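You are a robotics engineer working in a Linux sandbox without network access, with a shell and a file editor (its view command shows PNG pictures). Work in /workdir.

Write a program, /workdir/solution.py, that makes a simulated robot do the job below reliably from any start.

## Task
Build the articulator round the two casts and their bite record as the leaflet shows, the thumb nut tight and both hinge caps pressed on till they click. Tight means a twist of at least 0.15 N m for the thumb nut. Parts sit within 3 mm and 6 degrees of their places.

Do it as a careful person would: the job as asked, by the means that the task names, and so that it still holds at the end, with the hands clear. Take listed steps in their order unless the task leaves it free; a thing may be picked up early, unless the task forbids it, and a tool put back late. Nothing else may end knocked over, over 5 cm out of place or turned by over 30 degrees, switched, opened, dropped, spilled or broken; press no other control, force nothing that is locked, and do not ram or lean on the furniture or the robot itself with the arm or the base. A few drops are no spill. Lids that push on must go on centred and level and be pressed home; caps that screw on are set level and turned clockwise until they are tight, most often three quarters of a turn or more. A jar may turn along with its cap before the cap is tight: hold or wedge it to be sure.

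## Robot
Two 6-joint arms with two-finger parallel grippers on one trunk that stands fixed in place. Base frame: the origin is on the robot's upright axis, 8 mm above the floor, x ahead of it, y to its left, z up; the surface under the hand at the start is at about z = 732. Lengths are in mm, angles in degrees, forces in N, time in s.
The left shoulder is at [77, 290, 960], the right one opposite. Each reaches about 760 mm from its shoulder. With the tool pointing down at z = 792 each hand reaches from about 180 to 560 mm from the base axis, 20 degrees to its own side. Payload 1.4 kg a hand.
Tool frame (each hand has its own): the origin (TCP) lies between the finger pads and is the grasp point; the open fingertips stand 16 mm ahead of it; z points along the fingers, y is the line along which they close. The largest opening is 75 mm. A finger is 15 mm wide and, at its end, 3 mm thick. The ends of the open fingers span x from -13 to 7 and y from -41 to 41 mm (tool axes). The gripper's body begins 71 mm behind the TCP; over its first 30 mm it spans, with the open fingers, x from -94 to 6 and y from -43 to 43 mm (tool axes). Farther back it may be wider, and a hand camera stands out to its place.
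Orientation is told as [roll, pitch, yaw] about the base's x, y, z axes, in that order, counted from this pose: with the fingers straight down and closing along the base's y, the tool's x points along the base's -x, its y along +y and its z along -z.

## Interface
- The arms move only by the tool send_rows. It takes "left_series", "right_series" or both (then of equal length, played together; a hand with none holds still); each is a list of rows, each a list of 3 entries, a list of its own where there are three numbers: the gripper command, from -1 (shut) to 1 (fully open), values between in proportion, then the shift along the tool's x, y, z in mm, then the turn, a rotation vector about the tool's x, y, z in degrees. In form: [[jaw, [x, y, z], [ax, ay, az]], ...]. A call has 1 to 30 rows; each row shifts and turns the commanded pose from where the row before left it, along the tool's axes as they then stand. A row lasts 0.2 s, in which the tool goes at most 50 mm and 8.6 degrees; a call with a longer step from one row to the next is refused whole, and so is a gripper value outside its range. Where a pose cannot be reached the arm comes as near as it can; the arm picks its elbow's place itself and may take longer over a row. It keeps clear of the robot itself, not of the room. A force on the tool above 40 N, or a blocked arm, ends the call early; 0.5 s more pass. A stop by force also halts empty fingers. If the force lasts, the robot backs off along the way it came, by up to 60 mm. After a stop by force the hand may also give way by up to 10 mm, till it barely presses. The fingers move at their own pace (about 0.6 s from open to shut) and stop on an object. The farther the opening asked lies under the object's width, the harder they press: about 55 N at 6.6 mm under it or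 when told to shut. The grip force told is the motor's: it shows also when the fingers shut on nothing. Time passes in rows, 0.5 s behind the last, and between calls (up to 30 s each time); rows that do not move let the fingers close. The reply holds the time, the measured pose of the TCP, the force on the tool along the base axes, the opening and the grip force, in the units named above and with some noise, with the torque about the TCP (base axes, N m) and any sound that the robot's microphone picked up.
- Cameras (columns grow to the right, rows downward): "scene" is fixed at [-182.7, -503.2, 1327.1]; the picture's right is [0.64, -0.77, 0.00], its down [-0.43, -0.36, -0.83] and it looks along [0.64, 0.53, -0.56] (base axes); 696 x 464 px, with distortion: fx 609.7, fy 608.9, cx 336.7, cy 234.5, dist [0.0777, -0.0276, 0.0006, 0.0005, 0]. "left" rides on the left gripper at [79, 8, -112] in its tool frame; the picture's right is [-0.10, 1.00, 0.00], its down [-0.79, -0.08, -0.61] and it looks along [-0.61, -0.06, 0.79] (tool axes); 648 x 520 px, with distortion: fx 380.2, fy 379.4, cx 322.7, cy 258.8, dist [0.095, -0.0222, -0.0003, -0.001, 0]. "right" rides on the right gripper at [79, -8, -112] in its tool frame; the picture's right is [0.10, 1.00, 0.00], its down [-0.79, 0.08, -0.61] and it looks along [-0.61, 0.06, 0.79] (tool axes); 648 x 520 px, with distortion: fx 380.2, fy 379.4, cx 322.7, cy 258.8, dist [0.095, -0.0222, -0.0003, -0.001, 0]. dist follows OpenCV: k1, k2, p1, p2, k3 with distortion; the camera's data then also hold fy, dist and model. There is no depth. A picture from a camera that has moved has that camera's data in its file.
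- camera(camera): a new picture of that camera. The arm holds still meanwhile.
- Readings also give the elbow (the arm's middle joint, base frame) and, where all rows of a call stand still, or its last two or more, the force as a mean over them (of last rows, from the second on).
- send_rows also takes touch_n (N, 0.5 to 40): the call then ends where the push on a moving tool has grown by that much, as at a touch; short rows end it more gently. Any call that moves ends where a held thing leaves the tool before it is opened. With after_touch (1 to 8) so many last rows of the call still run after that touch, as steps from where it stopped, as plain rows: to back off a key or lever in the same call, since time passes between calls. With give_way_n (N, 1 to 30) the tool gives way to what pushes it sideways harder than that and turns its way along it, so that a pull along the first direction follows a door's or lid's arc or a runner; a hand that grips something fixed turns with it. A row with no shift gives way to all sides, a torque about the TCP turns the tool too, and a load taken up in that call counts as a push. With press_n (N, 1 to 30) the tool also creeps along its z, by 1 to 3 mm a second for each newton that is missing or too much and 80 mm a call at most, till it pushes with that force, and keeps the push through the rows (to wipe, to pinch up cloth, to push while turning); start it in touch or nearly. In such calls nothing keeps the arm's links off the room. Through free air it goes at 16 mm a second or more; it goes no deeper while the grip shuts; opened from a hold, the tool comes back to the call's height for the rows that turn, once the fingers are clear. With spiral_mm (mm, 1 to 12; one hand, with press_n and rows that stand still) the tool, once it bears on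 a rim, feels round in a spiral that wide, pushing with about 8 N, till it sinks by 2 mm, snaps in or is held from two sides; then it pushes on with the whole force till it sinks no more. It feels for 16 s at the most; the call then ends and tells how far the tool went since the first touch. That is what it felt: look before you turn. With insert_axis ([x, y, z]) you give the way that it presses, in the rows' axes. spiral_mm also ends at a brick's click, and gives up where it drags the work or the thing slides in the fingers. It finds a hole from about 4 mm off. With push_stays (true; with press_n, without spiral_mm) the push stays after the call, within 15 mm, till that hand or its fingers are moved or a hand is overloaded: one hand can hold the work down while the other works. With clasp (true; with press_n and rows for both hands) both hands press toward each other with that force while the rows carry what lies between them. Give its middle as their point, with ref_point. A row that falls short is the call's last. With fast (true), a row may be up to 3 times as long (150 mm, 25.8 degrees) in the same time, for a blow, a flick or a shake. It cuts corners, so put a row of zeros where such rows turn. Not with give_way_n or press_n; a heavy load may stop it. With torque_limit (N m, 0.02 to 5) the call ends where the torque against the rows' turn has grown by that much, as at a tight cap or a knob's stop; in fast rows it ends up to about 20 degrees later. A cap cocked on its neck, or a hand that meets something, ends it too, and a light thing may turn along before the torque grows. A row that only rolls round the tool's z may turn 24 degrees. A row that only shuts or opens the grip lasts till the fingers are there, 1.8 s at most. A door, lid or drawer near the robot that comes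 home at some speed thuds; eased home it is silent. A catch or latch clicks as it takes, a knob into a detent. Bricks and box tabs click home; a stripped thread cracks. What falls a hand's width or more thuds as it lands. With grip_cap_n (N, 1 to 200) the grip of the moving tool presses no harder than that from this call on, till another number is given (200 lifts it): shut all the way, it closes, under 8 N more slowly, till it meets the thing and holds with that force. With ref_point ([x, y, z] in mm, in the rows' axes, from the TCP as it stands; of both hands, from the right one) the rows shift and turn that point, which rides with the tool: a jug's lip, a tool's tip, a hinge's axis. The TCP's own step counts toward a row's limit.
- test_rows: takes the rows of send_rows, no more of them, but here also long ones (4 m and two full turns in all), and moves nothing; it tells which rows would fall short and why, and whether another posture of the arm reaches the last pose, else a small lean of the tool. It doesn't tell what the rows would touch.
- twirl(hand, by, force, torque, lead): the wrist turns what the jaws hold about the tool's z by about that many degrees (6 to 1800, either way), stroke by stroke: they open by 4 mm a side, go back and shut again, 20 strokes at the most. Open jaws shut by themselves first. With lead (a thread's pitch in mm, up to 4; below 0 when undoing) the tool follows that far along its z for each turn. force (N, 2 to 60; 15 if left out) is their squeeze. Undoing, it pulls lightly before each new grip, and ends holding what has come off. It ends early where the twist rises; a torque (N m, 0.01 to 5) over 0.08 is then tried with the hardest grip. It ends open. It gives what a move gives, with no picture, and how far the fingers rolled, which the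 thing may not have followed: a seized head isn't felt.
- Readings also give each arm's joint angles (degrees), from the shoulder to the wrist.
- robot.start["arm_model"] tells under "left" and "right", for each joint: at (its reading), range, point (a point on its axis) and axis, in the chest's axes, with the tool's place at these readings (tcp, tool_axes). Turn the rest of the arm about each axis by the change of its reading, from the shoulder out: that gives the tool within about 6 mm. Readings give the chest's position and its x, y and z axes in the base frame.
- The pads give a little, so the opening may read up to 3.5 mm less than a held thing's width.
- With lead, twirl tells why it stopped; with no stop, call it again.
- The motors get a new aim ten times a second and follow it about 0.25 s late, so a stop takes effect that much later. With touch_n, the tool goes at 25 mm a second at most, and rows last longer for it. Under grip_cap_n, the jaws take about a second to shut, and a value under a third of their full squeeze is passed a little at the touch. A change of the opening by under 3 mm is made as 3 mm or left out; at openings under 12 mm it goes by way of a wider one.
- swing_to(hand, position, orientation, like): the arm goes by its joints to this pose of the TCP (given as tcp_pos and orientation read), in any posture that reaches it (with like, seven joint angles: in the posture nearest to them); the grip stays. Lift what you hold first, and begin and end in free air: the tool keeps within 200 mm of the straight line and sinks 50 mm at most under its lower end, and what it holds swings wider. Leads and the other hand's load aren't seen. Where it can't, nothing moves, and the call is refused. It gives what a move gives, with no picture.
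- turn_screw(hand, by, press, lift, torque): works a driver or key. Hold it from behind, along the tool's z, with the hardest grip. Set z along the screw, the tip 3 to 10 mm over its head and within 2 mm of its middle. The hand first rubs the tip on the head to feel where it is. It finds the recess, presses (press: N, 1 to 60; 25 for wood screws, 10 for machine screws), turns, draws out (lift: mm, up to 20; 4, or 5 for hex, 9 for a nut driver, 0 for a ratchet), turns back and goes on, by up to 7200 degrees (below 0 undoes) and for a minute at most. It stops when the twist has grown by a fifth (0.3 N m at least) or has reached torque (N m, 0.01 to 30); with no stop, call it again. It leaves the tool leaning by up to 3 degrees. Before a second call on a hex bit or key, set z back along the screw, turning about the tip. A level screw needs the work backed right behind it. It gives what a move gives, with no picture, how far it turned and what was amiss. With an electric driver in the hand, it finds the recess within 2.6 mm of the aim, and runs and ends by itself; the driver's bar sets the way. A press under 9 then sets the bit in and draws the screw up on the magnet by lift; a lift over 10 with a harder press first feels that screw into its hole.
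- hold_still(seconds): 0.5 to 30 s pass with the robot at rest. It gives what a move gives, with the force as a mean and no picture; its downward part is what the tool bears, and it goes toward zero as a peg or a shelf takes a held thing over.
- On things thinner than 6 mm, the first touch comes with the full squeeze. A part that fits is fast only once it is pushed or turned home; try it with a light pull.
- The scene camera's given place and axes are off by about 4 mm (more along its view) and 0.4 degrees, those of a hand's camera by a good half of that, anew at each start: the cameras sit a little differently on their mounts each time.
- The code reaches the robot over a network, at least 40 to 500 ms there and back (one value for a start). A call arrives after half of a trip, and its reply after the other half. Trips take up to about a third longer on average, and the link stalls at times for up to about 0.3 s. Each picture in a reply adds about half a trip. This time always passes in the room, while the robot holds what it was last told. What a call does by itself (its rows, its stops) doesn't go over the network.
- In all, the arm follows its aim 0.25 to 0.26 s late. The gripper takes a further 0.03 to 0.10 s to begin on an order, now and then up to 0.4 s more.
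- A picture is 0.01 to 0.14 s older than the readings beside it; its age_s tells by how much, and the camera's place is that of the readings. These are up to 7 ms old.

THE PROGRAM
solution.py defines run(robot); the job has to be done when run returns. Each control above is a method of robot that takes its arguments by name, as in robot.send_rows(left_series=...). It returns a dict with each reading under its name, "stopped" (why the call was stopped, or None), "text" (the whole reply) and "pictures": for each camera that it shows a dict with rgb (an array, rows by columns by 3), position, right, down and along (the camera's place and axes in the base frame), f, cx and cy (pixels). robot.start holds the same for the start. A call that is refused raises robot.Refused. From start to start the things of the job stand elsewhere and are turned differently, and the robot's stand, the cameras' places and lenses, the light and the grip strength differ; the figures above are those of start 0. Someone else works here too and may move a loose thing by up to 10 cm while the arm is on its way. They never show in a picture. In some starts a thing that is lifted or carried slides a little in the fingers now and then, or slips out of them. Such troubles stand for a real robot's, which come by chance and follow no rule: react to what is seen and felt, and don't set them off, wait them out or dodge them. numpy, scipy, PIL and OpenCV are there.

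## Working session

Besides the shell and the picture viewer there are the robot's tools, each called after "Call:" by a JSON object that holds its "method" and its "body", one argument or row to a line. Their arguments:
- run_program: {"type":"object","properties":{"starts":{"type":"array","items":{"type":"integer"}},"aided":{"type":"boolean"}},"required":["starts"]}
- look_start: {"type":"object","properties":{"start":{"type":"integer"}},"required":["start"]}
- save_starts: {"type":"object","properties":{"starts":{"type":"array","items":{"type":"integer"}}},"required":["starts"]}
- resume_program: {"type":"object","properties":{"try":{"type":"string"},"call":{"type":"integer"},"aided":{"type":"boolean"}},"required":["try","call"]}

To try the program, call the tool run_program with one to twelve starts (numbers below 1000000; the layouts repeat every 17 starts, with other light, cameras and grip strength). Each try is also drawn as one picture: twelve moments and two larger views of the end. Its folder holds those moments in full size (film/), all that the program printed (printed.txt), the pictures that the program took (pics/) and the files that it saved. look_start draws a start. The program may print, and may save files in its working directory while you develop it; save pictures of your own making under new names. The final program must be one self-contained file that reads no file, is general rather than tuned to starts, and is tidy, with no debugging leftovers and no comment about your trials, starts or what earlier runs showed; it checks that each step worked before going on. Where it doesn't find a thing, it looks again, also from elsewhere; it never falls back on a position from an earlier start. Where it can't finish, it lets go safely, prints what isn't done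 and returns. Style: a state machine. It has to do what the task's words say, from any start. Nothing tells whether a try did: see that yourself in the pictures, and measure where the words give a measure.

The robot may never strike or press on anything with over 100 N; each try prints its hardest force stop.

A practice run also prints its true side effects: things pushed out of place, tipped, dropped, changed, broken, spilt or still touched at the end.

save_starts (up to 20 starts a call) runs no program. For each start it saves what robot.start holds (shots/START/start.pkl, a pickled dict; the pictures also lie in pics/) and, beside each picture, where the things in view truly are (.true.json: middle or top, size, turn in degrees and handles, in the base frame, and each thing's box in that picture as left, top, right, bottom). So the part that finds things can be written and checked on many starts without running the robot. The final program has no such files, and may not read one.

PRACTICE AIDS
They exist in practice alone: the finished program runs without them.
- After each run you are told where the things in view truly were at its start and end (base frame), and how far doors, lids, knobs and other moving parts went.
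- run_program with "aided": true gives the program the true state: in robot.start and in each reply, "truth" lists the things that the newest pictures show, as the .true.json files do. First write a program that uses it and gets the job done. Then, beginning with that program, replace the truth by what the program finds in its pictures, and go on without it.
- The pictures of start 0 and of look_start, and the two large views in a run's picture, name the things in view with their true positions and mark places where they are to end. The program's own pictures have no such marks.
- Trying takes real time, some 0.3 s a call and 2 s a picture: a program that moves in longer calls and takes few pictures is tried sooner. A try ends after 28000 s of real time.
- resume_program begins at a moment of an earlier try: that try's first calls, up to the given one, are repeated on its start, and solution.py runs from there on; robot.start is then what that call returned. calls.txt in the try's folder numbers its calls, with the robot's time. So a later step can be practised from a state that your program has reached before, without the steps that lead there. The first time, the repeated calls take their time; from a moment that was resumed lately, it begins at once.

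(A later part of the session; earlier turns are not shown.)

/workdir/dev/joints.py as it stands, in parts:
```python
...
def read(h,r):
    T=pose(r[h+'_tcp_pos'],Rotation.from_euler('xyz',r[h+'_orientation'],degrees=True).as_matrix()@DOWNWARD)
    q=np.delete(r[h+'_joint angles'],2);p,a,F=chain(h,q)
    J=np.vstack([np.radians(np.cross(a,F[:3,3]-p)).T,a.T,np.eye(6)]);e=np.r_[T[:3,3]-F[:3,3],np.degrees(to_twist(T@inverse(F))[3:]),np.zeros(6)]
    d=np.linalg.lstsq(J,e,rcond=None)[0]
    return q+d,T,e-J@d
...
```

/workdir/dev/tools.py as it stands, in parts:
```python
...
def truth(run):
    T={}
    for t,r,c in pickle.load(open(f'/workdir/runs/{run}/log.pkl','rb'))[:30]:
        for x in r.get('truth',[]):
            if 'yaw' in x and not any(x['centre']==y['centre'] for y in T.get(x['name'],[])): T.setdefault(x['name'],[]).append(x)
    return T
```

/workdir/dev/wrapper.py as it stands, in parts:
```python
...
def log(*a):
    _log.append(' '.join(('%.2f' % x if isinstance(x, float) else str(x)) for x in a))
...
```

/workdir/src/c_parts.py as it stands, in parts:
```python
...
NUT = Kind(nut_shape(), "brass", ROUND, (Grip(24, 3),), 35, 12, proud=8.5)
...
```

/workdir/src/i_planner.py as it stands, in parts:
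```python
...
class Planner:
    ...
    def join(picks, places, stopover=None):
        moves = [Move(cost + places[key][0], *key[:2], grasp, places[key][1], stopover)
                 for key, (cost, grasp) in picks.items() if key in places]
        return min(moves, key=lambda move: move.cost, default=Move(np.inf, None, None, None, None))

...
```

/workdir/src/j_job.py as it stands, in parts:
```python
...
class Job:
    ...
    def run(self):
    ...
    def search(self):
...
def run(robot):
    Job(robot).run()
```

```bash
cd /workdir && for s in 6 7 8 10 11; do python3 - $s <<'EOF'
import sys,re,subprocess
s=sys.argv[1];L=open(f'runs/021_start{s}/log.txt').read().split('\n')
for i,l in enumerate(L):
    if 'SETBACK' in l and 'sit right' in l:
        j=max(k for k in range(i) if L[k].startswith('VERIFY'));n=int(re.search(r'#(\d+)',L[j])[1])
        if 'right cap' in L[j]: continue
        print('==',s,L[j]);print('\n'.join(x[:175] for x in L[j-12:i] if re.search('creep|to target|surprise [^f]|NUT',x)))
        print(subprocess.run(f'python3 dev/truth.py 021_start{s} {n-4} {n+1}',shell=True,capture_output=True,text=True).stdout[-170:])
EOF
done; grep MISFIT runs/021_start1[01]/log.txt | cut -d: -f2 | cut -c12-; grep -B8 -A6 "held thing left" runs/021_start7/log.txt | cut -c1-150
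```

```text
== 6 VERIFY thumb nut #412 t=808 cpu=61
    creep #403 [-0.7 -0.3 -5.   0.2  0.1  0.1] -> [-2.4 -1.7 -5.1 -0.3  0.5  0.1] dq [-0.   -0.02  0.29 -0.93  0.07  0.01] F [-0.9 -0.5  3.4] push 0.0 h 6.02
    creep #404 [-2.4 -1.7 -5.  -0.3  0.5  0.1] -> [-2.2 -1.5 -4.7 -0.2  0.5  0.1] dq [0.09 0.04 0.02 0.08 0.04 0.  ] F [-1.7 -1.6  4.1] push 2.5 h 5.73
    creep #405 [-2.2 -1.5 -5.  -0.2  0.5  0.1] -> [-1.7 -1.1 -4.  -0.1  0.3  0.1] dq [ 0.01  0.14 -0.12  0.2  -0.07  0.01] F [-2.2 -1.6  5.1] push 5.0 h 4.70
    creep #406 [-1.7 -1.1 -5.  -0.1  0.3  0.1] -> [-2.7 -1.9 -5.6 -0.3  0.5  0.1] dq [-0.02 -0.08  0.01 -0.38  0.05  0.01] F [ 0.1 -0.3  3.9] push 0.0 h 5.30
    creep #407 [-2.7 -1.9 -5.  -0.3  0.5  0.1] -> [-2.7 -1.9 -4.8 -0.3  0.6  0.1] dq [ 0.02 -0.07  0.21 -0.22 -0.01 -0.04] F [-0.4 -0.3  4.7] push 2.5 h 5.06
    creep #408 [-2.7 -1.9 -5.  -0.3  0.6  0.1] -> [-2.5 -1.8 -4.9 -0.3  0.6  0.1] dq [-0.    0.08 -0.01  0.11 -0.01  0.01] F [-1.6 -1.   4.9] push 5.0 h 4.98
      surprise thumb nut [ 0.01  0.01  0.01  0.03 -0.05 -0.  ]
      to target [ 2.71  1.89  5.33  0.38 -0.74 -0.01]
      surprise thumb nut [ 0.08 -0.04  0.73  0.46 -0.17 -0.1 ]
      NUT [ 2.1  1.1  5.1  0.7 -0.8 -0. ] [ 1.4 -0.1  1.   0.1  1.   0.6] [ 0.1 -0.3  0.7 -0.1 -0.   0.7] [-0.6 -1.1  0.1 -0.2  0.1  0.3]
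 frame 430,2,751 y-90 | tab 0,0,0 | pla 1,0,0 | low 0,0,0 | rec -1,0,0 | upp 0,1,0 y-1 | Lpos 1,0,0 | Rpos 0,0,0 t1 | arm 2,2,0 | nut 1,1,6
413 upp 2,1,0 y-1 | arm 2,1,0

== 7 VERIFY left cap #710 t=1463 cpu=129
    creep #701 [-1.9 -1.7 -5.  -0.3  0.5  0.2] -> [-0.4 -0.3 -0.6  0.1  0.   0.2] dq [ 0.01  0.31  0.05  0.37 -0.03 -0.01] F [ 0.3 -0.3  0.4] push 0.0 h 2.58
    creep #702 [-0.4 -0.3 -3.6  0.1  0.   0.2] -> [-0.4 -0.5 -2.6  0.   0.1  0.2] dq [ 0.01 -0.03  0.27 -0.42  0.02  0.05] F [0.3 0.1 1. ] push 0.0 h 1.63
    creep #703 [-0.4 -0.5 -2.6  0.   0.1  0.2] -> [-1.  -0.9 -1.   0.1  0.   0.2] dq [-0.08  0.38 -0.34  0.04  0.01 -0.12] F [-3.3 -3.1  4.3] push 2.5 h -0.04
    creep #704 [-1.  -0.9 -2.5  0.1  0.   0.2] -> [-2.9 -2.5 -3.5 -0.5  0.7  0.2] dq [-0.06 -0.28  0.69 -1.41 -0.11  0.08] F [2.1 1.4 3.1] push 0.0 h 0.98
    creep #705 [-2.9 -2.5 -2.5 -0.5  0.7  0.2] -> [-1.8 -1.5 -1.9 -0.2  0.4  0.2] dq [-0.06  0.13 -0.22  0.64  0.08 -0.08] F [-3.7 -2.1  3.2] push 2.5 h 0.40
    creep #706 [-1.8 -1.5 -2.5 -0.2  0.4  0.2] -> [-1.3 -0.9 -1.7 -0.1  0.3  0.2] dq [ 0.08 -0.03  0.11  0.12  0.09 -0.06] F [-1.9 -2.   5.6] push 5.0 h -0.40
      surprise left cap [ 0.03  0.05 -0.01  0.06 -0.02 -0.  ]
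      to target [ 1.71  1.97  0.62  0.27 -0.55  0.22]
      surprise left cap [ 0.4   0.06  0.12  0.95 -0.3  -0.1 ]
0,0,0 y-2 | low 1,0,0 y-3 | rec 0,0,0 y-3 | upp 1,-1,0 y-4 | Lpos 1,0,0 t1 | Rpos 0,-1,0 | arm 1,-1,0 | nut 1,-1,0 | Lcap 1,1,1
711 Lpos 1,0,0 | nut 2,-1,0 | Lcap 1,-1,1

== 8 VERIFY thumb nut #381 t=730 cpu=50
    creep #372 [-0.1 -0.7 -5.  -0.3  0.6  0.3] -> [ 2.1  1.  -0.1  0.3 -0.1  0.3] dq [ 0.06  0.41  0.    0.53  0.   -0.02] F [0.4 0.6 2.2] push 2.5 h 11.02
    creep #373 [ 2.1  1.  -5.   0.3 -0.1  0.3] -> [-0.6 -0.9 -1.4 -0.   0.2  0.3] dq [ 0.05  0.7   0.01 -1.2  -0.1   0.03] F [-1.9 -0.9  0.2] push 0.0 h 7.46
    creep #374 [-0.6 -0.9 -5.  -0.   0.2  0.3] -> [-0.3 -0.7 -3.   0.1  0.   0.3] dq [-0.06  0.22 -0.   -0.01 -0.08  0.01] F [-2.2 -1.3 -0.1] push 0.0 h 5.50
    creep #375 [-0.3 -0.7 -5.   0.1  0.   0.3] -> [-1.7 -1.8 -5.  -0.3  0.5  0.3] dq [ 0.03  0.03  0.35 -0.92  0.07 -0.02] F [-1.  -1.   1.7] push 0.0 h 5.45
    creep #376 [-1.7 -1.8 -5.  -0.3  0.5  0.3] -> [-1.4 -1.5 -4.6 -0.2  0.4  0.3] dq [ 0.04  0.01  0.04  0.12  0.09 -0.03] F [-2.5 -0.4  2.3] push 2.5 h 5.01
    creep #377 [-1.4 -1.5 -5.  -0.2  0.4  0.3] -> [-1.  -1.2 -4.1 -0.1  0.3  0.3] dq [-0.04  0.08 -0.03  0.09 -0.02 -0.01] F [-1.5 -1.1  5.7] push 5.0 h 4.10
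      surprise thumb nut [ 0.07  0.05 -0.08  0.06 -0.05 -0.  ]
      to target [ 1.89  1.88  5.07  0.28 -0.55 -0.48]
      surprise thumb nut [ 0.26 -0.26  0.53  0.52 -0.13 -0.08]
      NUT [ 3.5  1.2  4.5  0.7 -0.6 -0.5] [ 1.9  0.3 -0.2  0.5  0.5  0.2] [ 1.  -0.7  0.2 -0.5  0.7  0.1] [ 0.5 -0.4  0.1 -0.2  0.2  0.1]
379 frame 471,34,760 y-94 | tab 0,1,0 | pla 1,1,0 | low 2,0,-1 | rec 1,1,0 | upp 2,1,-1 | Rpos 1,1,0 | Lpos 1,0,0 t1 | arm 2,1,0 | nut 3,1,5
382 nut 3,1,6

== 8 VERIFY incisal pin #897 t=1631 cpu=145
    creep #889 [ 0.1 -1.2 -5.   0.   0.1  0.1] -> [-0.3 -1.5 -1.4 -0.   0.1  0.1] dq [ 0.09  0.34  0.36 -0.73  0.1  -0.  ] F [-0.6 -0.5 -0.3] push 0.0 h 3.95
    creep #890 [-0.3 -1.5 -4.9 -0.   0.1  0.1] -> [-1.3 -2.5 -1.7 -0.2  0.4  0.1] dq [ 0.05  0.17  0.66 -1.17  0.02  0.01] F [-0.8 -0.8  0. ] push 0.0 h 0.71
    creep #891 [-1.3 -2.5 -2.5 -0.2  0.4  0.1] -> [-0.9 -2.5 -2.1 -0.2  0.4  0. ] dq [ 0.16  0.05 -0.02  0.07  0.1   0.03] F [-0.8 -0.9 -1.1] push 0.0 h 0.32
    creep #892 [-0.9 -2.5 -2.5 -0.2  0.4  0. ] -> [-0.9 -2.  -1.7 -0.1  0.3  0.1] dq [-0.04  0.08  0.04 -0.03  0.07 -0.11] F [-0.8 -0.7  2.4] push 2.5 h -0.43
    creep #893 [-0.9 -2.  -2.5 -0.1  0.3  0.1] -> [-0.7 -1.6 -2.   0.   0.3  0.1] dq [-0.03  0.04  0.02  0.04  0.04 -0.01] F [ 0.5 -0.1  4.9] push 5.0 h -0.90
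      surprise incisal pin [-0.03 -0.01  0.02  0.01 -0.01 -0.  ]
      to target [ 2.97  1.65 -0.53  0.19 -0.3  -0.48]
      surprise incisal pin [-0.67  0.6  -0.04  0.65 -0.44  0.07]
1,0 y-1 | low 0,1,-1 y-2 | rec -1,1,0 y-3 | upp -1,1,-1 y-5 | Rpos 0,0,0 | Lpos 0,0,0 | arm 0,0,0 | nut -1,1,0 | Lcap 0,0,-1 | Rcap 0,0,-1 | pin 0,0,-1 t1
898 pin 0,0,-1

== 10 VERIFY bite record #171 t=298 cpu=19
      surprise bite record [-0.07  0.01  0.02 -0.06  0.07 -0.04]
      to target [ 2.72 -0.43 -1.9   0.39 -0.67  0.3 ]
    creep #168 [-2.5  0.2  2.9  0.  -0.  -0.3] -> [-0.3 -0.3  2.1  0.  -0.1 -0.3] dq [-0.03 -0.59  0.94 -0.29 -0.2  -0.09] F [ 3.  -2.1 -0.7]
      surprise bite record [-2.08 -0.07  4.87 -0.48 10.46 -0.46]
      to target [-0.5  -0.2   3.57 -0.18  9.88 -0.14]
      surprise bite record [-1.04 -0.15 -0.4   0.   -2.63 -0.7 ]
167 frame 453,136,755 y-89 | tab 0,0,0 | pla 0,0,0 y-1 | low 0,0,0 y-1 | rec 3,0,7 t25
169 pla 0,0,0 | low -1,0,0 | rec 1,0,8 t25
172 rec -2,0,0 y-1

== 11 VERIFY left post #243 t=434 cpu=30
      to target [ 0.32 -0.12 17.28 -0.12 -0.08  0.02]
    creep #235 [ 1.1 -0.2  3.1  0.  -0.3 -0. ] -> [ 1.  -0.2  1.2  0.  -0.3 -0. ] dq [ 0.01 -0.28 -0.15  0.39  0.05  0.05] F [ 1.4 -0.8 -1.2]
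    creep #236 [-0.5  0.1 -2.9  0.1  0.1 -0. ] -> [-1.   0.2 -1.8  0.1  0.2 -0. ] dq [-0.1   0.33  0.05 -0.32 -0.01 -0.05] F [-0.8 -0.6  1.5] push 0.0 h 18.04
    creep #237 [-1.   0.2 -5.   0.1  0.2 -0. ] -> [-0.7  0.2 -4.5  0.1  0.1 -0. ] dq [ 0.15  0.06  0.02 -0.03  0.05  0.07] F [-2.6  0.5  3.7] push 0.0 h 17.58
    creep #238 [-0.7  0.2 -5.   0.1  0.1 -0. ] -> [-0.4  0.1 -4.4  0.1  0.  -0. ] dq [-0.02  0.07  0.01  0.01  0.02 -0.09] F [-3.7 -0.2  5.4] push 2.5 h 17.02
    creep #239 [-0.4  0.1 -5.   0.1  0.  -0. ] -> [ 0.3 -0.1 -4.2  0.1 -0.1 -0. ] dq [-0.01  0.04  0.11 -0.07  0.04 -0.  ] F [-3.1  0.6  9.6] push 5.0 h 16.22
      surprise left post [  6.92   0.68 -15.15   0.53  -5.65  -1.14]
      to target [ 7.48  0.53  2.06  0.42 -5.75 -1.09]
      surprise left post [ 0.61 -0.25  0.33 -0.47  0.42  0.47]
241 frame 419,173,749 y-91 | tab 0,0,0 | pla 0,1,0 | low 0,1,0 | rec -1,0,0 | upp 1,-1,0 y1 | Lpos 0,0,0

incisal table [ 0.9 -0.4  0.2 -0.1 -0.  -0.1]
mounting plate [ 0.1  0.2  0.1  0.1 -0.  -0.9]
lower cast [ 0.1  0.2  0.3 -0.  -0.1 -2.7]
bite record [-0.5  0.7  0.1 -0.  -0.  -1.8]
upper cast [ 0.6  1.3  0.2  0.  -0.3 -2.6]
left post [0.2 0.1 0.4 0.  0.3 2.1]
right post [ 0.2 -0.4  0.1 -0.1 -0.2  0.4]
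arm [-0.4  1.2  0.2  0.3 -0.1 -0.6]
thumb nut [ 0.4  1.   0.1  0.3 -0.   0.3]
left cap [ 0.3 -0.1 -0.2  0.1 -0.1 -0.1]
right cap [-0.1 -0.4 -0.3 -0.  -0.1 -0.3]
incisal pin [ 0.5  0.7 -0.5 -0.5  0.1 -0.2]
incisal table [ 0.9 -0.5  0.2  0.  -0.   0.1]
mounting plate [-0.2  0.3  0.2  0.  -0.  -0.7]
lower cast [-0.2  0.2  0.4 -0.5  0.3 -1.5]
bite record [-0.6  0.1  0.  -0.2 -0.1 -1.3]
upper cast [ 1.   0.1  0.2  0.1 -0.2 -2.3]
left post [-0.1  0.1 -0.1  0.1 -0.1 -0.7]
right post [ 0.1 -0.2  0.5 -0.1  0.2  0.1]
arm [ 0.1 -0.6  0.1  0.5 -0.1 -0.1]
thumb nut [ 1.1 -0.1 -0.   0.3 -0.1  0.2]
left cap [-0.3 -0.2 -0.2  0.1 -0.1  0.4]
right cap [ 0.2 -0.2 -0.4  0.  -0.1  0. ]
incisal pin [ 1.  -1.2 -0.7 -0.1  0.1  0.4]
    jaws #373 (0, 35) 24.90 33.6 F [-1.  -0.4 -0.2]
LIFT thumb nut #373 t=791 cpu=59
    follow #374 l 5 [347. 244. 775.] q [ 12.  20. 131.  16.  91.  -4.] err [ 0.08  0.26 -0.75 -0.04  0.04  0.09] load [-0.18 -0.03 -0.42 -0.   -0.13  
  look #375 p84 l 0.3s ffra 67/23, ssta 96/34, itab 90/77, lcas 88/42, tnut 95/87
      surprise frame [-0.49  0.3  -0.63  0.08  0.07  0.04]
      surprise thumb nut [ 0.06 -0.06 -0.03 -0.03  0.08 -0.  ]
      to target [-103.91  189.1   -88.16   -0.12   -0.53   11.26]
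CARRY thumb nut #375 t=794 cpu=59
   #376 send_rows {'stopped': 'stopped in row 7 (left hand): the held thing left the tool; the commanded pose is now the measured one', 'stopped in ro
  SETBACK Setback('stopped: stopped in row 7 (left hand): the held thing left the tool; the commanded pose is now the measured one')
RECOVER thumb nut #376 t=797 cpu=59
    jaws #378 (16.0,) 15.90 0.1 F [-0.9  0.   0.5]
    follow #379 l 6 [305. 253. 868.] q [ 12.  -3. 133.  37.  91.  -4.] err [-0.2  -0.23 -0.37 -0.13 -0.07 -0.05] load [-0.18  0.1  -0.22  0.07 -0.13  
SEARCH thumb nut #379 t=802 cpu=59
    jaws #380 (75.0,) 74.80 0.0 F [ 0.   0.9 -1.1]
    follow #381 l 4 [279. 269. 876.] q [ 12.  -2. 130.  48.  89. -25.] err [-0.09  0.68  0.05 -0.21 -0.15  0.2 ] load [-0.15 -0.13 -0.24  0.19 -0.05  
```

```bash
cd /workdir && wc -l src/*.py dev/*.py
```

```text
   102 src/a_geometry.py
   126 src/b_shape.py
   177 src/c_parts.py
   241 src/d_view.py
    63 src/e_kinematics.py
   124 src/f_belief.py
   177 src/g_hand.py
   294 src/h_world.py
   287 src/i_planner.py
   420 src/j_job.py
    75 dev/base0.py
     8 dev/build.py
    34 dev/calib.py
    11 dev/closeups.py
    15 dev/collect.py
    13 dev/crop.py
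     6 dev/ed.py
    30 dev/fit_arm.py
    28 dev/fit_finger.py
    29 dev/fit_frame.py
    22 dev/fit_leaf.py
    78 dev/fit_parts.py
    21 dev/joints.py
     5 dev/lib.py
    16 dev/mont.py
    17 dev/nut.py
    44 dev/plan_test.py
     8 dev/plot.py
    71 dev/replay.py
    87 dev/tools.py
    31 dev/truth.py
   121 dev/wrapper.py
    17 dev/x_fine.py
    47 dev/x_nut.py
    46 dev/x_nut2.py
    47 dev/x_nut3.py
     2 dev/x_res.py
  2940 total
```

```bash
cd /workdir && cat src/j_job.py
```

```text
# ---------------------------------------------------------------------------
# The job: each state does one thing, checks it, and names the state to follow
# ---------------------------------------------------------------------------

VIEWPOINTS = ((330, 90, 1005, 15), (380, 60, 1010, 28), (290, 80, 990, 0), (290, 300, 990, 0), (370, 290, 1030, 27))
PECKS = [(0, 0), (0, 0)] + [radius * rot("z", angle)[:2, 0] for radius, angle in
                            zip((0.9,) * 4 + (1.5,) * 4, (0, 180, 90, 270, 45, 225, 135, 315))]
DIP = np.array([0, 0.45, 0, 0, 0, 0])
WITH_PLAY = (LOWER_CAST, RECORD, UPPER_CAST)
WELL_SEATED, JUST_SEATED = (2.2, 4.0), (3.0, 6.0)   # mm and degrees
MOST_SETBACKS = 8
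MOST_TURNS = 10
BEARING_DOWN = 8.0                                  # N
BINDING, TIGHT = 0.15, 0.34                         # N m as read, of which about 0.1 is the joints' friction


class Job:
    def __init__(self, robot):
        self.robot, self.world = robot, World(robot)
        self.hand = self.world.left
        self.part = self.move = self.stroke = None
        self.setbacks = collections.Counter()

    def run(self):
        state = self.prepare
        while state:
            try:
                state = state()
            except (Setback, self.robot.Refused) as trouble:
                print(f"{state.__name__}, {self.part.name if self.part else 'bench'}: {trouble}")
                self.setbacks[self.part] += 1
                state = self.recover if self.setbacks[self.part] <= MOST_SETBACKS + 3 else self.finish

    # What is at hand

    @property
    def held(self):
        return self.part if self.part and self.part.parent is self.hand.tool else None

    @property
    def target(self):
        if self.move.stopover:
            return self.move.stopover[0].placed @ self.move.stopover[1]
        return self.world.seat_of(self.part)

    @property
    def mouth(self):
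        onto = self.move.stopover[0] if self.move.stopover else self.world.frame
        return {self.world.bench: 0, self.world.stand: 25}.get(onto, self.part.kind.mouth)

    @property
    def lead(self):
        return apply(self.part.rest, self.part.kind.lead)

    @property
    def height(self):
        return (apply(self.part.placed, self.part.kind.lead) - apply(self.target, self.part.kind.lead))[2]

    def holding_at(self, height, aside=(0, 0)):
        return shifted(self.target, (*aside, height)) @ inverse(self.part.rest)

    # Movements

    def travel(self, hand, joints):
        hand.synchronise()
        if np.abs(joints - hand.joints).max() > 1:
            held = self.held if hand is self.hand else None
            for leg in Room(self.world, hand, held).way(joints, held):
                hand.follow(leg)

    def go_to(self, tool):
        self.travel(self.hand, self.hand.joints_for(tool))

    def take_over(self, hand, opening):
        self.travel(hand.other, PARKED)
        self.hand = hand
        hand.set_jaws(opening)

    def rise(self, by):
        self.hand.follow(self.hand.line(self.hand.joints, Room(self.world, self.hand).above(self.hand.tool.placed, by, 0), 6))

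    def watch(self, complaint):
        if self.part not in self.world.look(self.hand):
            raise Setback(complaint)

    def look_over_bench(self, hands):
        for hand in hands:
            self.take_over(hand, WIDE_OPEN)
            for x, y, z, tilt in VIEWPOINTS:
                self.go_to(pose((x, SIDE[hand.name] * y, z), rot("y", -tilt) @ DOWNWARD))
                yield self.world.look(hand)

    def look_round(self, point):
        for hand in (self.hand, self.hand.other):
            self.take_over(hand, WIDE_OPEN)
            for tool in Room(self.world, hand).vantages(point):
                self.go_to(tool)
                yield self.world.look(hand)

    def take_hold(self):
        """From now on the part rides with the tool; the fingers have squared and centred it."""
        part, move, tool = self.part, self.move, self.hand.tool
        missed = to_twist(inverse(tool.placed @ pose(PAD)) @ part.placed @ move.pick @ pose(PAD))
        rest = pose(PAD) @ from_twist(missed * [1, 0, 1, 0, 1, 0]) @ pose(-PAD) @ inverse(move.place)
        move.origin = part.parent, part.rest @ move.pick @ inverse(move.place)
        carry = adjoint(inverse(rest) @ pose(PAD))
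        part.attach(tool, rest, carry @ spread([0.6, 0.4, 0.5], [0.7, 1.5, 0.8]) @ carry.T)

    def give_up_hold(self):
        parent = self.move.stopover[0] if self.move.stopover else self.world.frame
        self.part.attach(parent, inverse(parent.placed) @ self.part.placed, spread([0.6, 0.6, 1.0], 1.2))

    def align(self, gate, aside):
        """Poises the part so that a dip of the shoulder alone takes it through the height gate."""
        def poised():
            return hand.tool_at(hand.joints_for(self.holding_at(gate, aside)) - DIP)

        hand = self.hand
        for _ in range(3):
            off = hand.missing(poised(), self.lead)
            hand.settle(poised(), self.lead, 1 if norm(off[:3]) < 6 else 3)
            if norm(off[:3]) < 6 and norm(off[3:]) < np.radians(2):
                return
            self.watch("it is not seen in the fingers")

    def lower(self, gate, aside):
        """Goes down in small steps, pushing only where the part stops."""
        push, goal = 0.0, gate - 1
        while push < 6 and self.height > -4:
            before = self.height
            self.hand.creep(self.holding_at(goal, aside), self.lead, push, free=False)
            push = push + 2.5 if before - self.height < 1 else 0
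            goal = self.height - np.clip(self.height + 1, 2.5, 5)
        self.hand.relax()
        self.world.jostle()

    def centre(self, watched):
        """Eases what the fingers hold, till the watched part is in the middle of its play."""
        for _ in range(5):
            shift, turn, _ = watched.misfit(self.world.place_of(watched))
            if norm(shift[:2]) < 1.1 and abs(turn) < 2:
                return
            back = pose(watched.middle - shift + 1.0 * UP, rot("z", -turn)) @ pose(-watched.middle)
            self.hand.creep(back @ self.hand.tool.placed, PAD)
            self.world.jostle(0.3)
            self.world.look(self.hand)

    # States: finding and fetching

    def prepare(self):
        for hand in self.world.hands:
            self.travel(hand, PARKED)
            for opening in (WIDE_OPEN / 2, WIDE_OPEN):
                hand.set_jaws(opening)
                self.world.study_fingers(hand)
        return self.survey

    def survey(self):
        for _ in self.look_over_bench(self.world.hands):
            pass
        return self.choose

    def choose(self):
        self.part = next((part for part in self.world.parts if not part.done), None)
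        if self.part is None:
            return self.inspect
        if not (self.part.found and self.world.frame.found):
            raise Setback("it is not to be seen" if self.world.frame.found else "the frame is not to be seen")
        if not self.part.set_on:
            return self.plan
        return self.reach_nut if self.part.kind is NUT else self.press

    def plan(self):
        self.move = Planner(self.world, self.part).next_move()
        return self.approach

    def approach(self):
        part, move = self.part, self.move
        self.take_over(move.hand, move.opening)
        planned = part.placed
        self.go_to(shifted(planned @ move.pick, hover(part, move.grip) * UP))
        self.watch("it is no longer there")
        change = to_twist(inverse(planned) @ part.placed)
        return self.plan if norm(change[:3]) > 6 or norm(change[3:]) > np.radians(8) else self.grip

    def grip(self):
        part, move, hand = self.part, self.move, self.hand
        hand.settle(shifted(part.placed @ move.pick, (hover(part, move.grip) - 2) * UP), slack=4)
        hand.glide(shifted(part.placed @ move.pick, 5 * UP), 6)
        self.watch("it is not between the fingers")
        if norm(hand.missing(part.placed @ move.pick, PAD)[:2]) > 12:
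            raise Setback("it has moved")
        hand.settle(part.placed @ move.pick, slack=1.2)
        hand.set_jaws(0, part.kind.squeeze)
        if not -5 < hand.gap - move.grip.width < 4:
            raise Setback(f"the fingers closed to {hand.gap} mm")
        self.take_hold()
        return self.lift

    def lift(self):
        self.rise(40 if self.part.name in IN_STAND else 25)
        self.watch("it did not come up with the fingers")
        return self.carry

    def carry(self):
        self.go_to(self.holding_at(self.mouth + 15))
        self.watch("it is not seen in the fingers")
        if not self.world.frame.found:
            raise Setback("the frame is not where it was")
        return self.insert if norm(self.hand.missing(self.holding_at(0), self.lead)[:2]) < 15 else self.carry

    # States: fitting

    def insert(self):
        gate = self.mouth
        for aside in PECKS:
            self.align(gate, aside)
            self.lower(gate, aside)
            self.watch("it is not seen in the fingers")
            if self.height < self.part.kind.proud:
                return self.true_up if self.part.kind in WITH_PLAY and not self.move.stopover else self.release
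            gate = min(self.height, self.mouth)
        raise Setback("it does not go in")

    def true_up(self):
        self.centre(self.part)
        return self.release

    def release(self):
        self.give_up_hold()
        self.hand.set_jaws(self.move.opening)
        self.rise(hover(self.part, self.move.grip))
        return self.verify

    def verify(self):
        part = self.part
        self.watch("it is not where it was put")
        if not self.move.stopover:
            if not part.sits(self.target, WELL_SEATED if self.setbacks[part] < 2 else JUST_SEATED):
                raise Setback("it does not sit right")
            part.set_on = True
        return self.choose

    # States: fastening

    def reach_nut(self):
        self.stroke = stroke = Planner(self.world, self.part).stroke()
        self.take_over(stroke.hand, stroke.opening)
        self.go_to(stroke.tool(self.part.middle + 24 * UP, stroke.halfway))
        self.watch("it is not on the stud")
        self.hand.glide(stroke.tool(self.part.middle + 4 * UP, stroke.halfway))
        return self.grip_nut

    def grip_nut(self):
        nut, hand, stroke = self.part, self.hand, self.stroke
        yaw = stroke.halfway if nut.fastened else stroke.first - STROKE_STEP
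        hand.follow(stroke.arc(nut.middle + 2 * UP, yaw))
        self.world.jostle()
        self.world.belief.loosen(nut, spread([0, 0, 0.6], 0), 1.0)
        self.watch("it is not on the stud")
        hand.settle(stroke.tool(nut.middle + 1.0 * UP, yaw), slack=2)
        hand.set_jaws(0, nut.kind.squeeze)
        if not -4 < hand.gap - nut.kind.grips[0].width < 4:
            raise Setback(f"the fingers closed to {hand.gap} mm")
        return self.centre_arm if nut.fastened else self.straighten_cast

    def straighten_cast(self):
        """As long as nothing bears down on it, the upper cast turns along with the nut."""
        nut, stroke = self.part, self.stroke
        for _ in range(3):
            self.world.jostle(0.5)
            self.world.look(self.hand)
            turn = nut.base.misfit(self.world.place_of(nut.base))[1]
            if -0.5 < turn < 3:
                break
            self.hand.follow(stroke.arc(stroke.middle + 0.6 * UP, stroke.yaw + 1.8 - turn), free=False)
        return self.run_down if nut.misfit(self.world.seat_of(nut))[0][2] > 2.3 and not stroke.bound else self.tighten

    def run_down(self):
        nut, hand, stroke = self.part, self.hand, self.stroke
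        try:
            hand.follow([hand.joints] * 2 + stroke.drawn_arc(self.world.place_of(nut)), BEARING_DOWN, free=False,
                        torque_limit=0.1)
        except Setback:
            stroke.bound = True
        return self.open_nut

    def tighten(self):
        """Turns on step by step, reading the twist, till the nut stands against the full twist."""
        nut, hand, stroke = self.part, self.hand, self.stroke
        path = np.array([hand.joints] + stroke.drawn_arc(self.world.place_of(nut), 1.0))
        at, twist, firm = 0, 0.0, 0
        hand.lean(hand.joints, BEARING_DOWN)
        while at < len(path) - 1 and not nut.fastened:
            step = 8 if twist < BINDING else 3 if twist < TIGHT else 1
            way, at = path[min(at + 8, len(path) - 1)] - path[at], min(at + step, len(path) - 1)
            hand.squeeze = nut.kind.squeeze if twist < BINDING else 60
            hand.lean(path[at] + hand.friction * np.tanh(way / 0.02), BEARING_DOWN, twist=max(twist - 0.1, 0))
            twist = hand.reading("torque")[2]
            firm = firm + (3 if twist > TIGHT else 1) if twist > TIGHT - 0.07 else 0
            nut.fastened = firm >= 6
        return self.centre_arm if nut.fastened else self.open_nut

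    def open_nut(self):
        self.hand.relax()
        self.hand.set_jaws(self.stroke.opening)
        self.hand.synchronise()
        self.stroke.turned += max(self.stroke.first - self.stroke.yaw, 90)
        if self.stroke.turned > MOST_TURNS * 360:
            self.part.set_on = False
            raise Setback("it does not get tight")
        return self.grip_nut

    def centre_arm(self):
        """The tight nut is a handle for the arm and the upper cast."""
        self.hand.relax()
        self.world.jostle(0.5)
        self.world.look(self.hand)
        self.centre(self.part.base)
        self.hand.set_jaws(self.stroke.opening)
        self.rise(24)
        self.world.jostle()
        self.watch("it is not on the stud")
        return self.choose

    def press(self):
        """Presses the cap with the shut fingers' tips, harder and harder till it clicks."""
        cap, hand = self.part, self.move.hand
        attitude = pose(rotation=(self.world.seat_of(cap) @ self.move.place)[:3, :3])
        tip = np.array([5.5 * np.tanh(-8 * attitude[2, 0]), 0, 15.5])

        def touching(above):
            return shifted(attitude, cap.middle + (cap.shape.middle[2] + above) * UP) @ pose(-tip)

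        self.take_over(hand, self.move.opening)
        self.go_to(touching(16))
        self.watch("it is not on its post")
        hand.set_jaws(0, 30)
        hand.settle(touching(5), tip, slack=1.5)
        for above in (1, -2):
            hand.creep(touching(above), tip, free=False)
        clicks = hand.clicks
        for force in range(6, 36, 4):
            hand.lean(hand.joints, force, tip)
            cap.fastened = hand.clicks > clicks
            if cap.fastened:
                break
        hand.relax()
        self.rise(20)
        hand.set_jaws(self.move.opening)
        self.world.jostle(0.5)
        self.watch("it is not on its post")
        if not cap.fastened:
            cap.set_on = self.setbacks[cap] % 2 == 0
            raise Setback("it did not click")
        return self.choose

    def inspect(self):
        world = self.world
        world.jostle()
        for _ in self.look_round(apply(world.frame.placed, (9, 0, 70))):
            pass
        self.part = world.named["thumb nut"]
        if self.setbacks[self.part] < 3 and not all(part.sits(world.place_of(part), WELL_SEATED) for part in world.parts):
            self.setbacks[self.part] += 1
            return self.reach_nut
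        return self.finish

    # States: setbacks and the end

    def recover(self):
        part, hand, world = self.part, self.hand, self.world
        hand.synchronise()
        if self.held and abs(hand.gap - self.move.grip.width) < 8:
            self.rise(np.clip(self.mouth + 15 - self.height, 10, 100))
            world.belief.loosen(part, part.possible(SLID), 1.0)
            world.look(hand)
            if self.setbacks[part] % 2 == 0 or not world.frame.found:
                self.move.stopover = self.move.origin
            return self.carry
        if self.held:
            part.attach(world.bench, inverse(world.bench.placed) @ part.placed, ANYWHERE)
            part.found = False
        if hand.opening == 0:
            hand.set_jaws(hand.gap + SPARE_OPENING)
        self.rise(30)
        return self.search if self.setbacks[part] <= MOST_SETBACKS else self.finish

    def search(self):
        world = self.world
        sought = self.part if self.part and world.frame.found else world.frame
        if sought.parent:
            sought.belief.loosen(sought, sought.possible(NUDGED if sought.parent is world.bench else SLID), 1.0)
            last = sought.middle if sought.found else np.r_[sought.middle[:2], world.bench.placed[2, 3]]
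            if any(sought in seen for seen in self.look_round(last)):
                return self.choose
        sought.found = sought.set_on = False
        if not any(sought in seen for seen in self.look_over_bench((self.hand, self.hand.other))):
            raise Setback(f"the {sought.name} is nowhere to be seen")
        return self.choose

    def finish(self):
        for hand in (self.hand, self.hand.other):
            try:
                if hand.opening == 0:
                    hand.set_jaws(hand.gap + SPARE_OPENING)
                self.travel(hand, PARKED)
            except (Setback, self.robot.Refused) as trouble:
                print(f"the {hand.name} hand is not clear: {trouble}")
        for part in self.world.parts:
            if not part.set_on:
                print(f"not done: the {part.name} is not fitted")
            elif not part.done:
                print(f"not done: the {part.name} is not fastened")
            elif not part.sits(self.world.place_of(part), JUST_SEATED):
                print(f"not done: the {part.name} sits off its place")


def run(robot):
    Job(robot).run()
```

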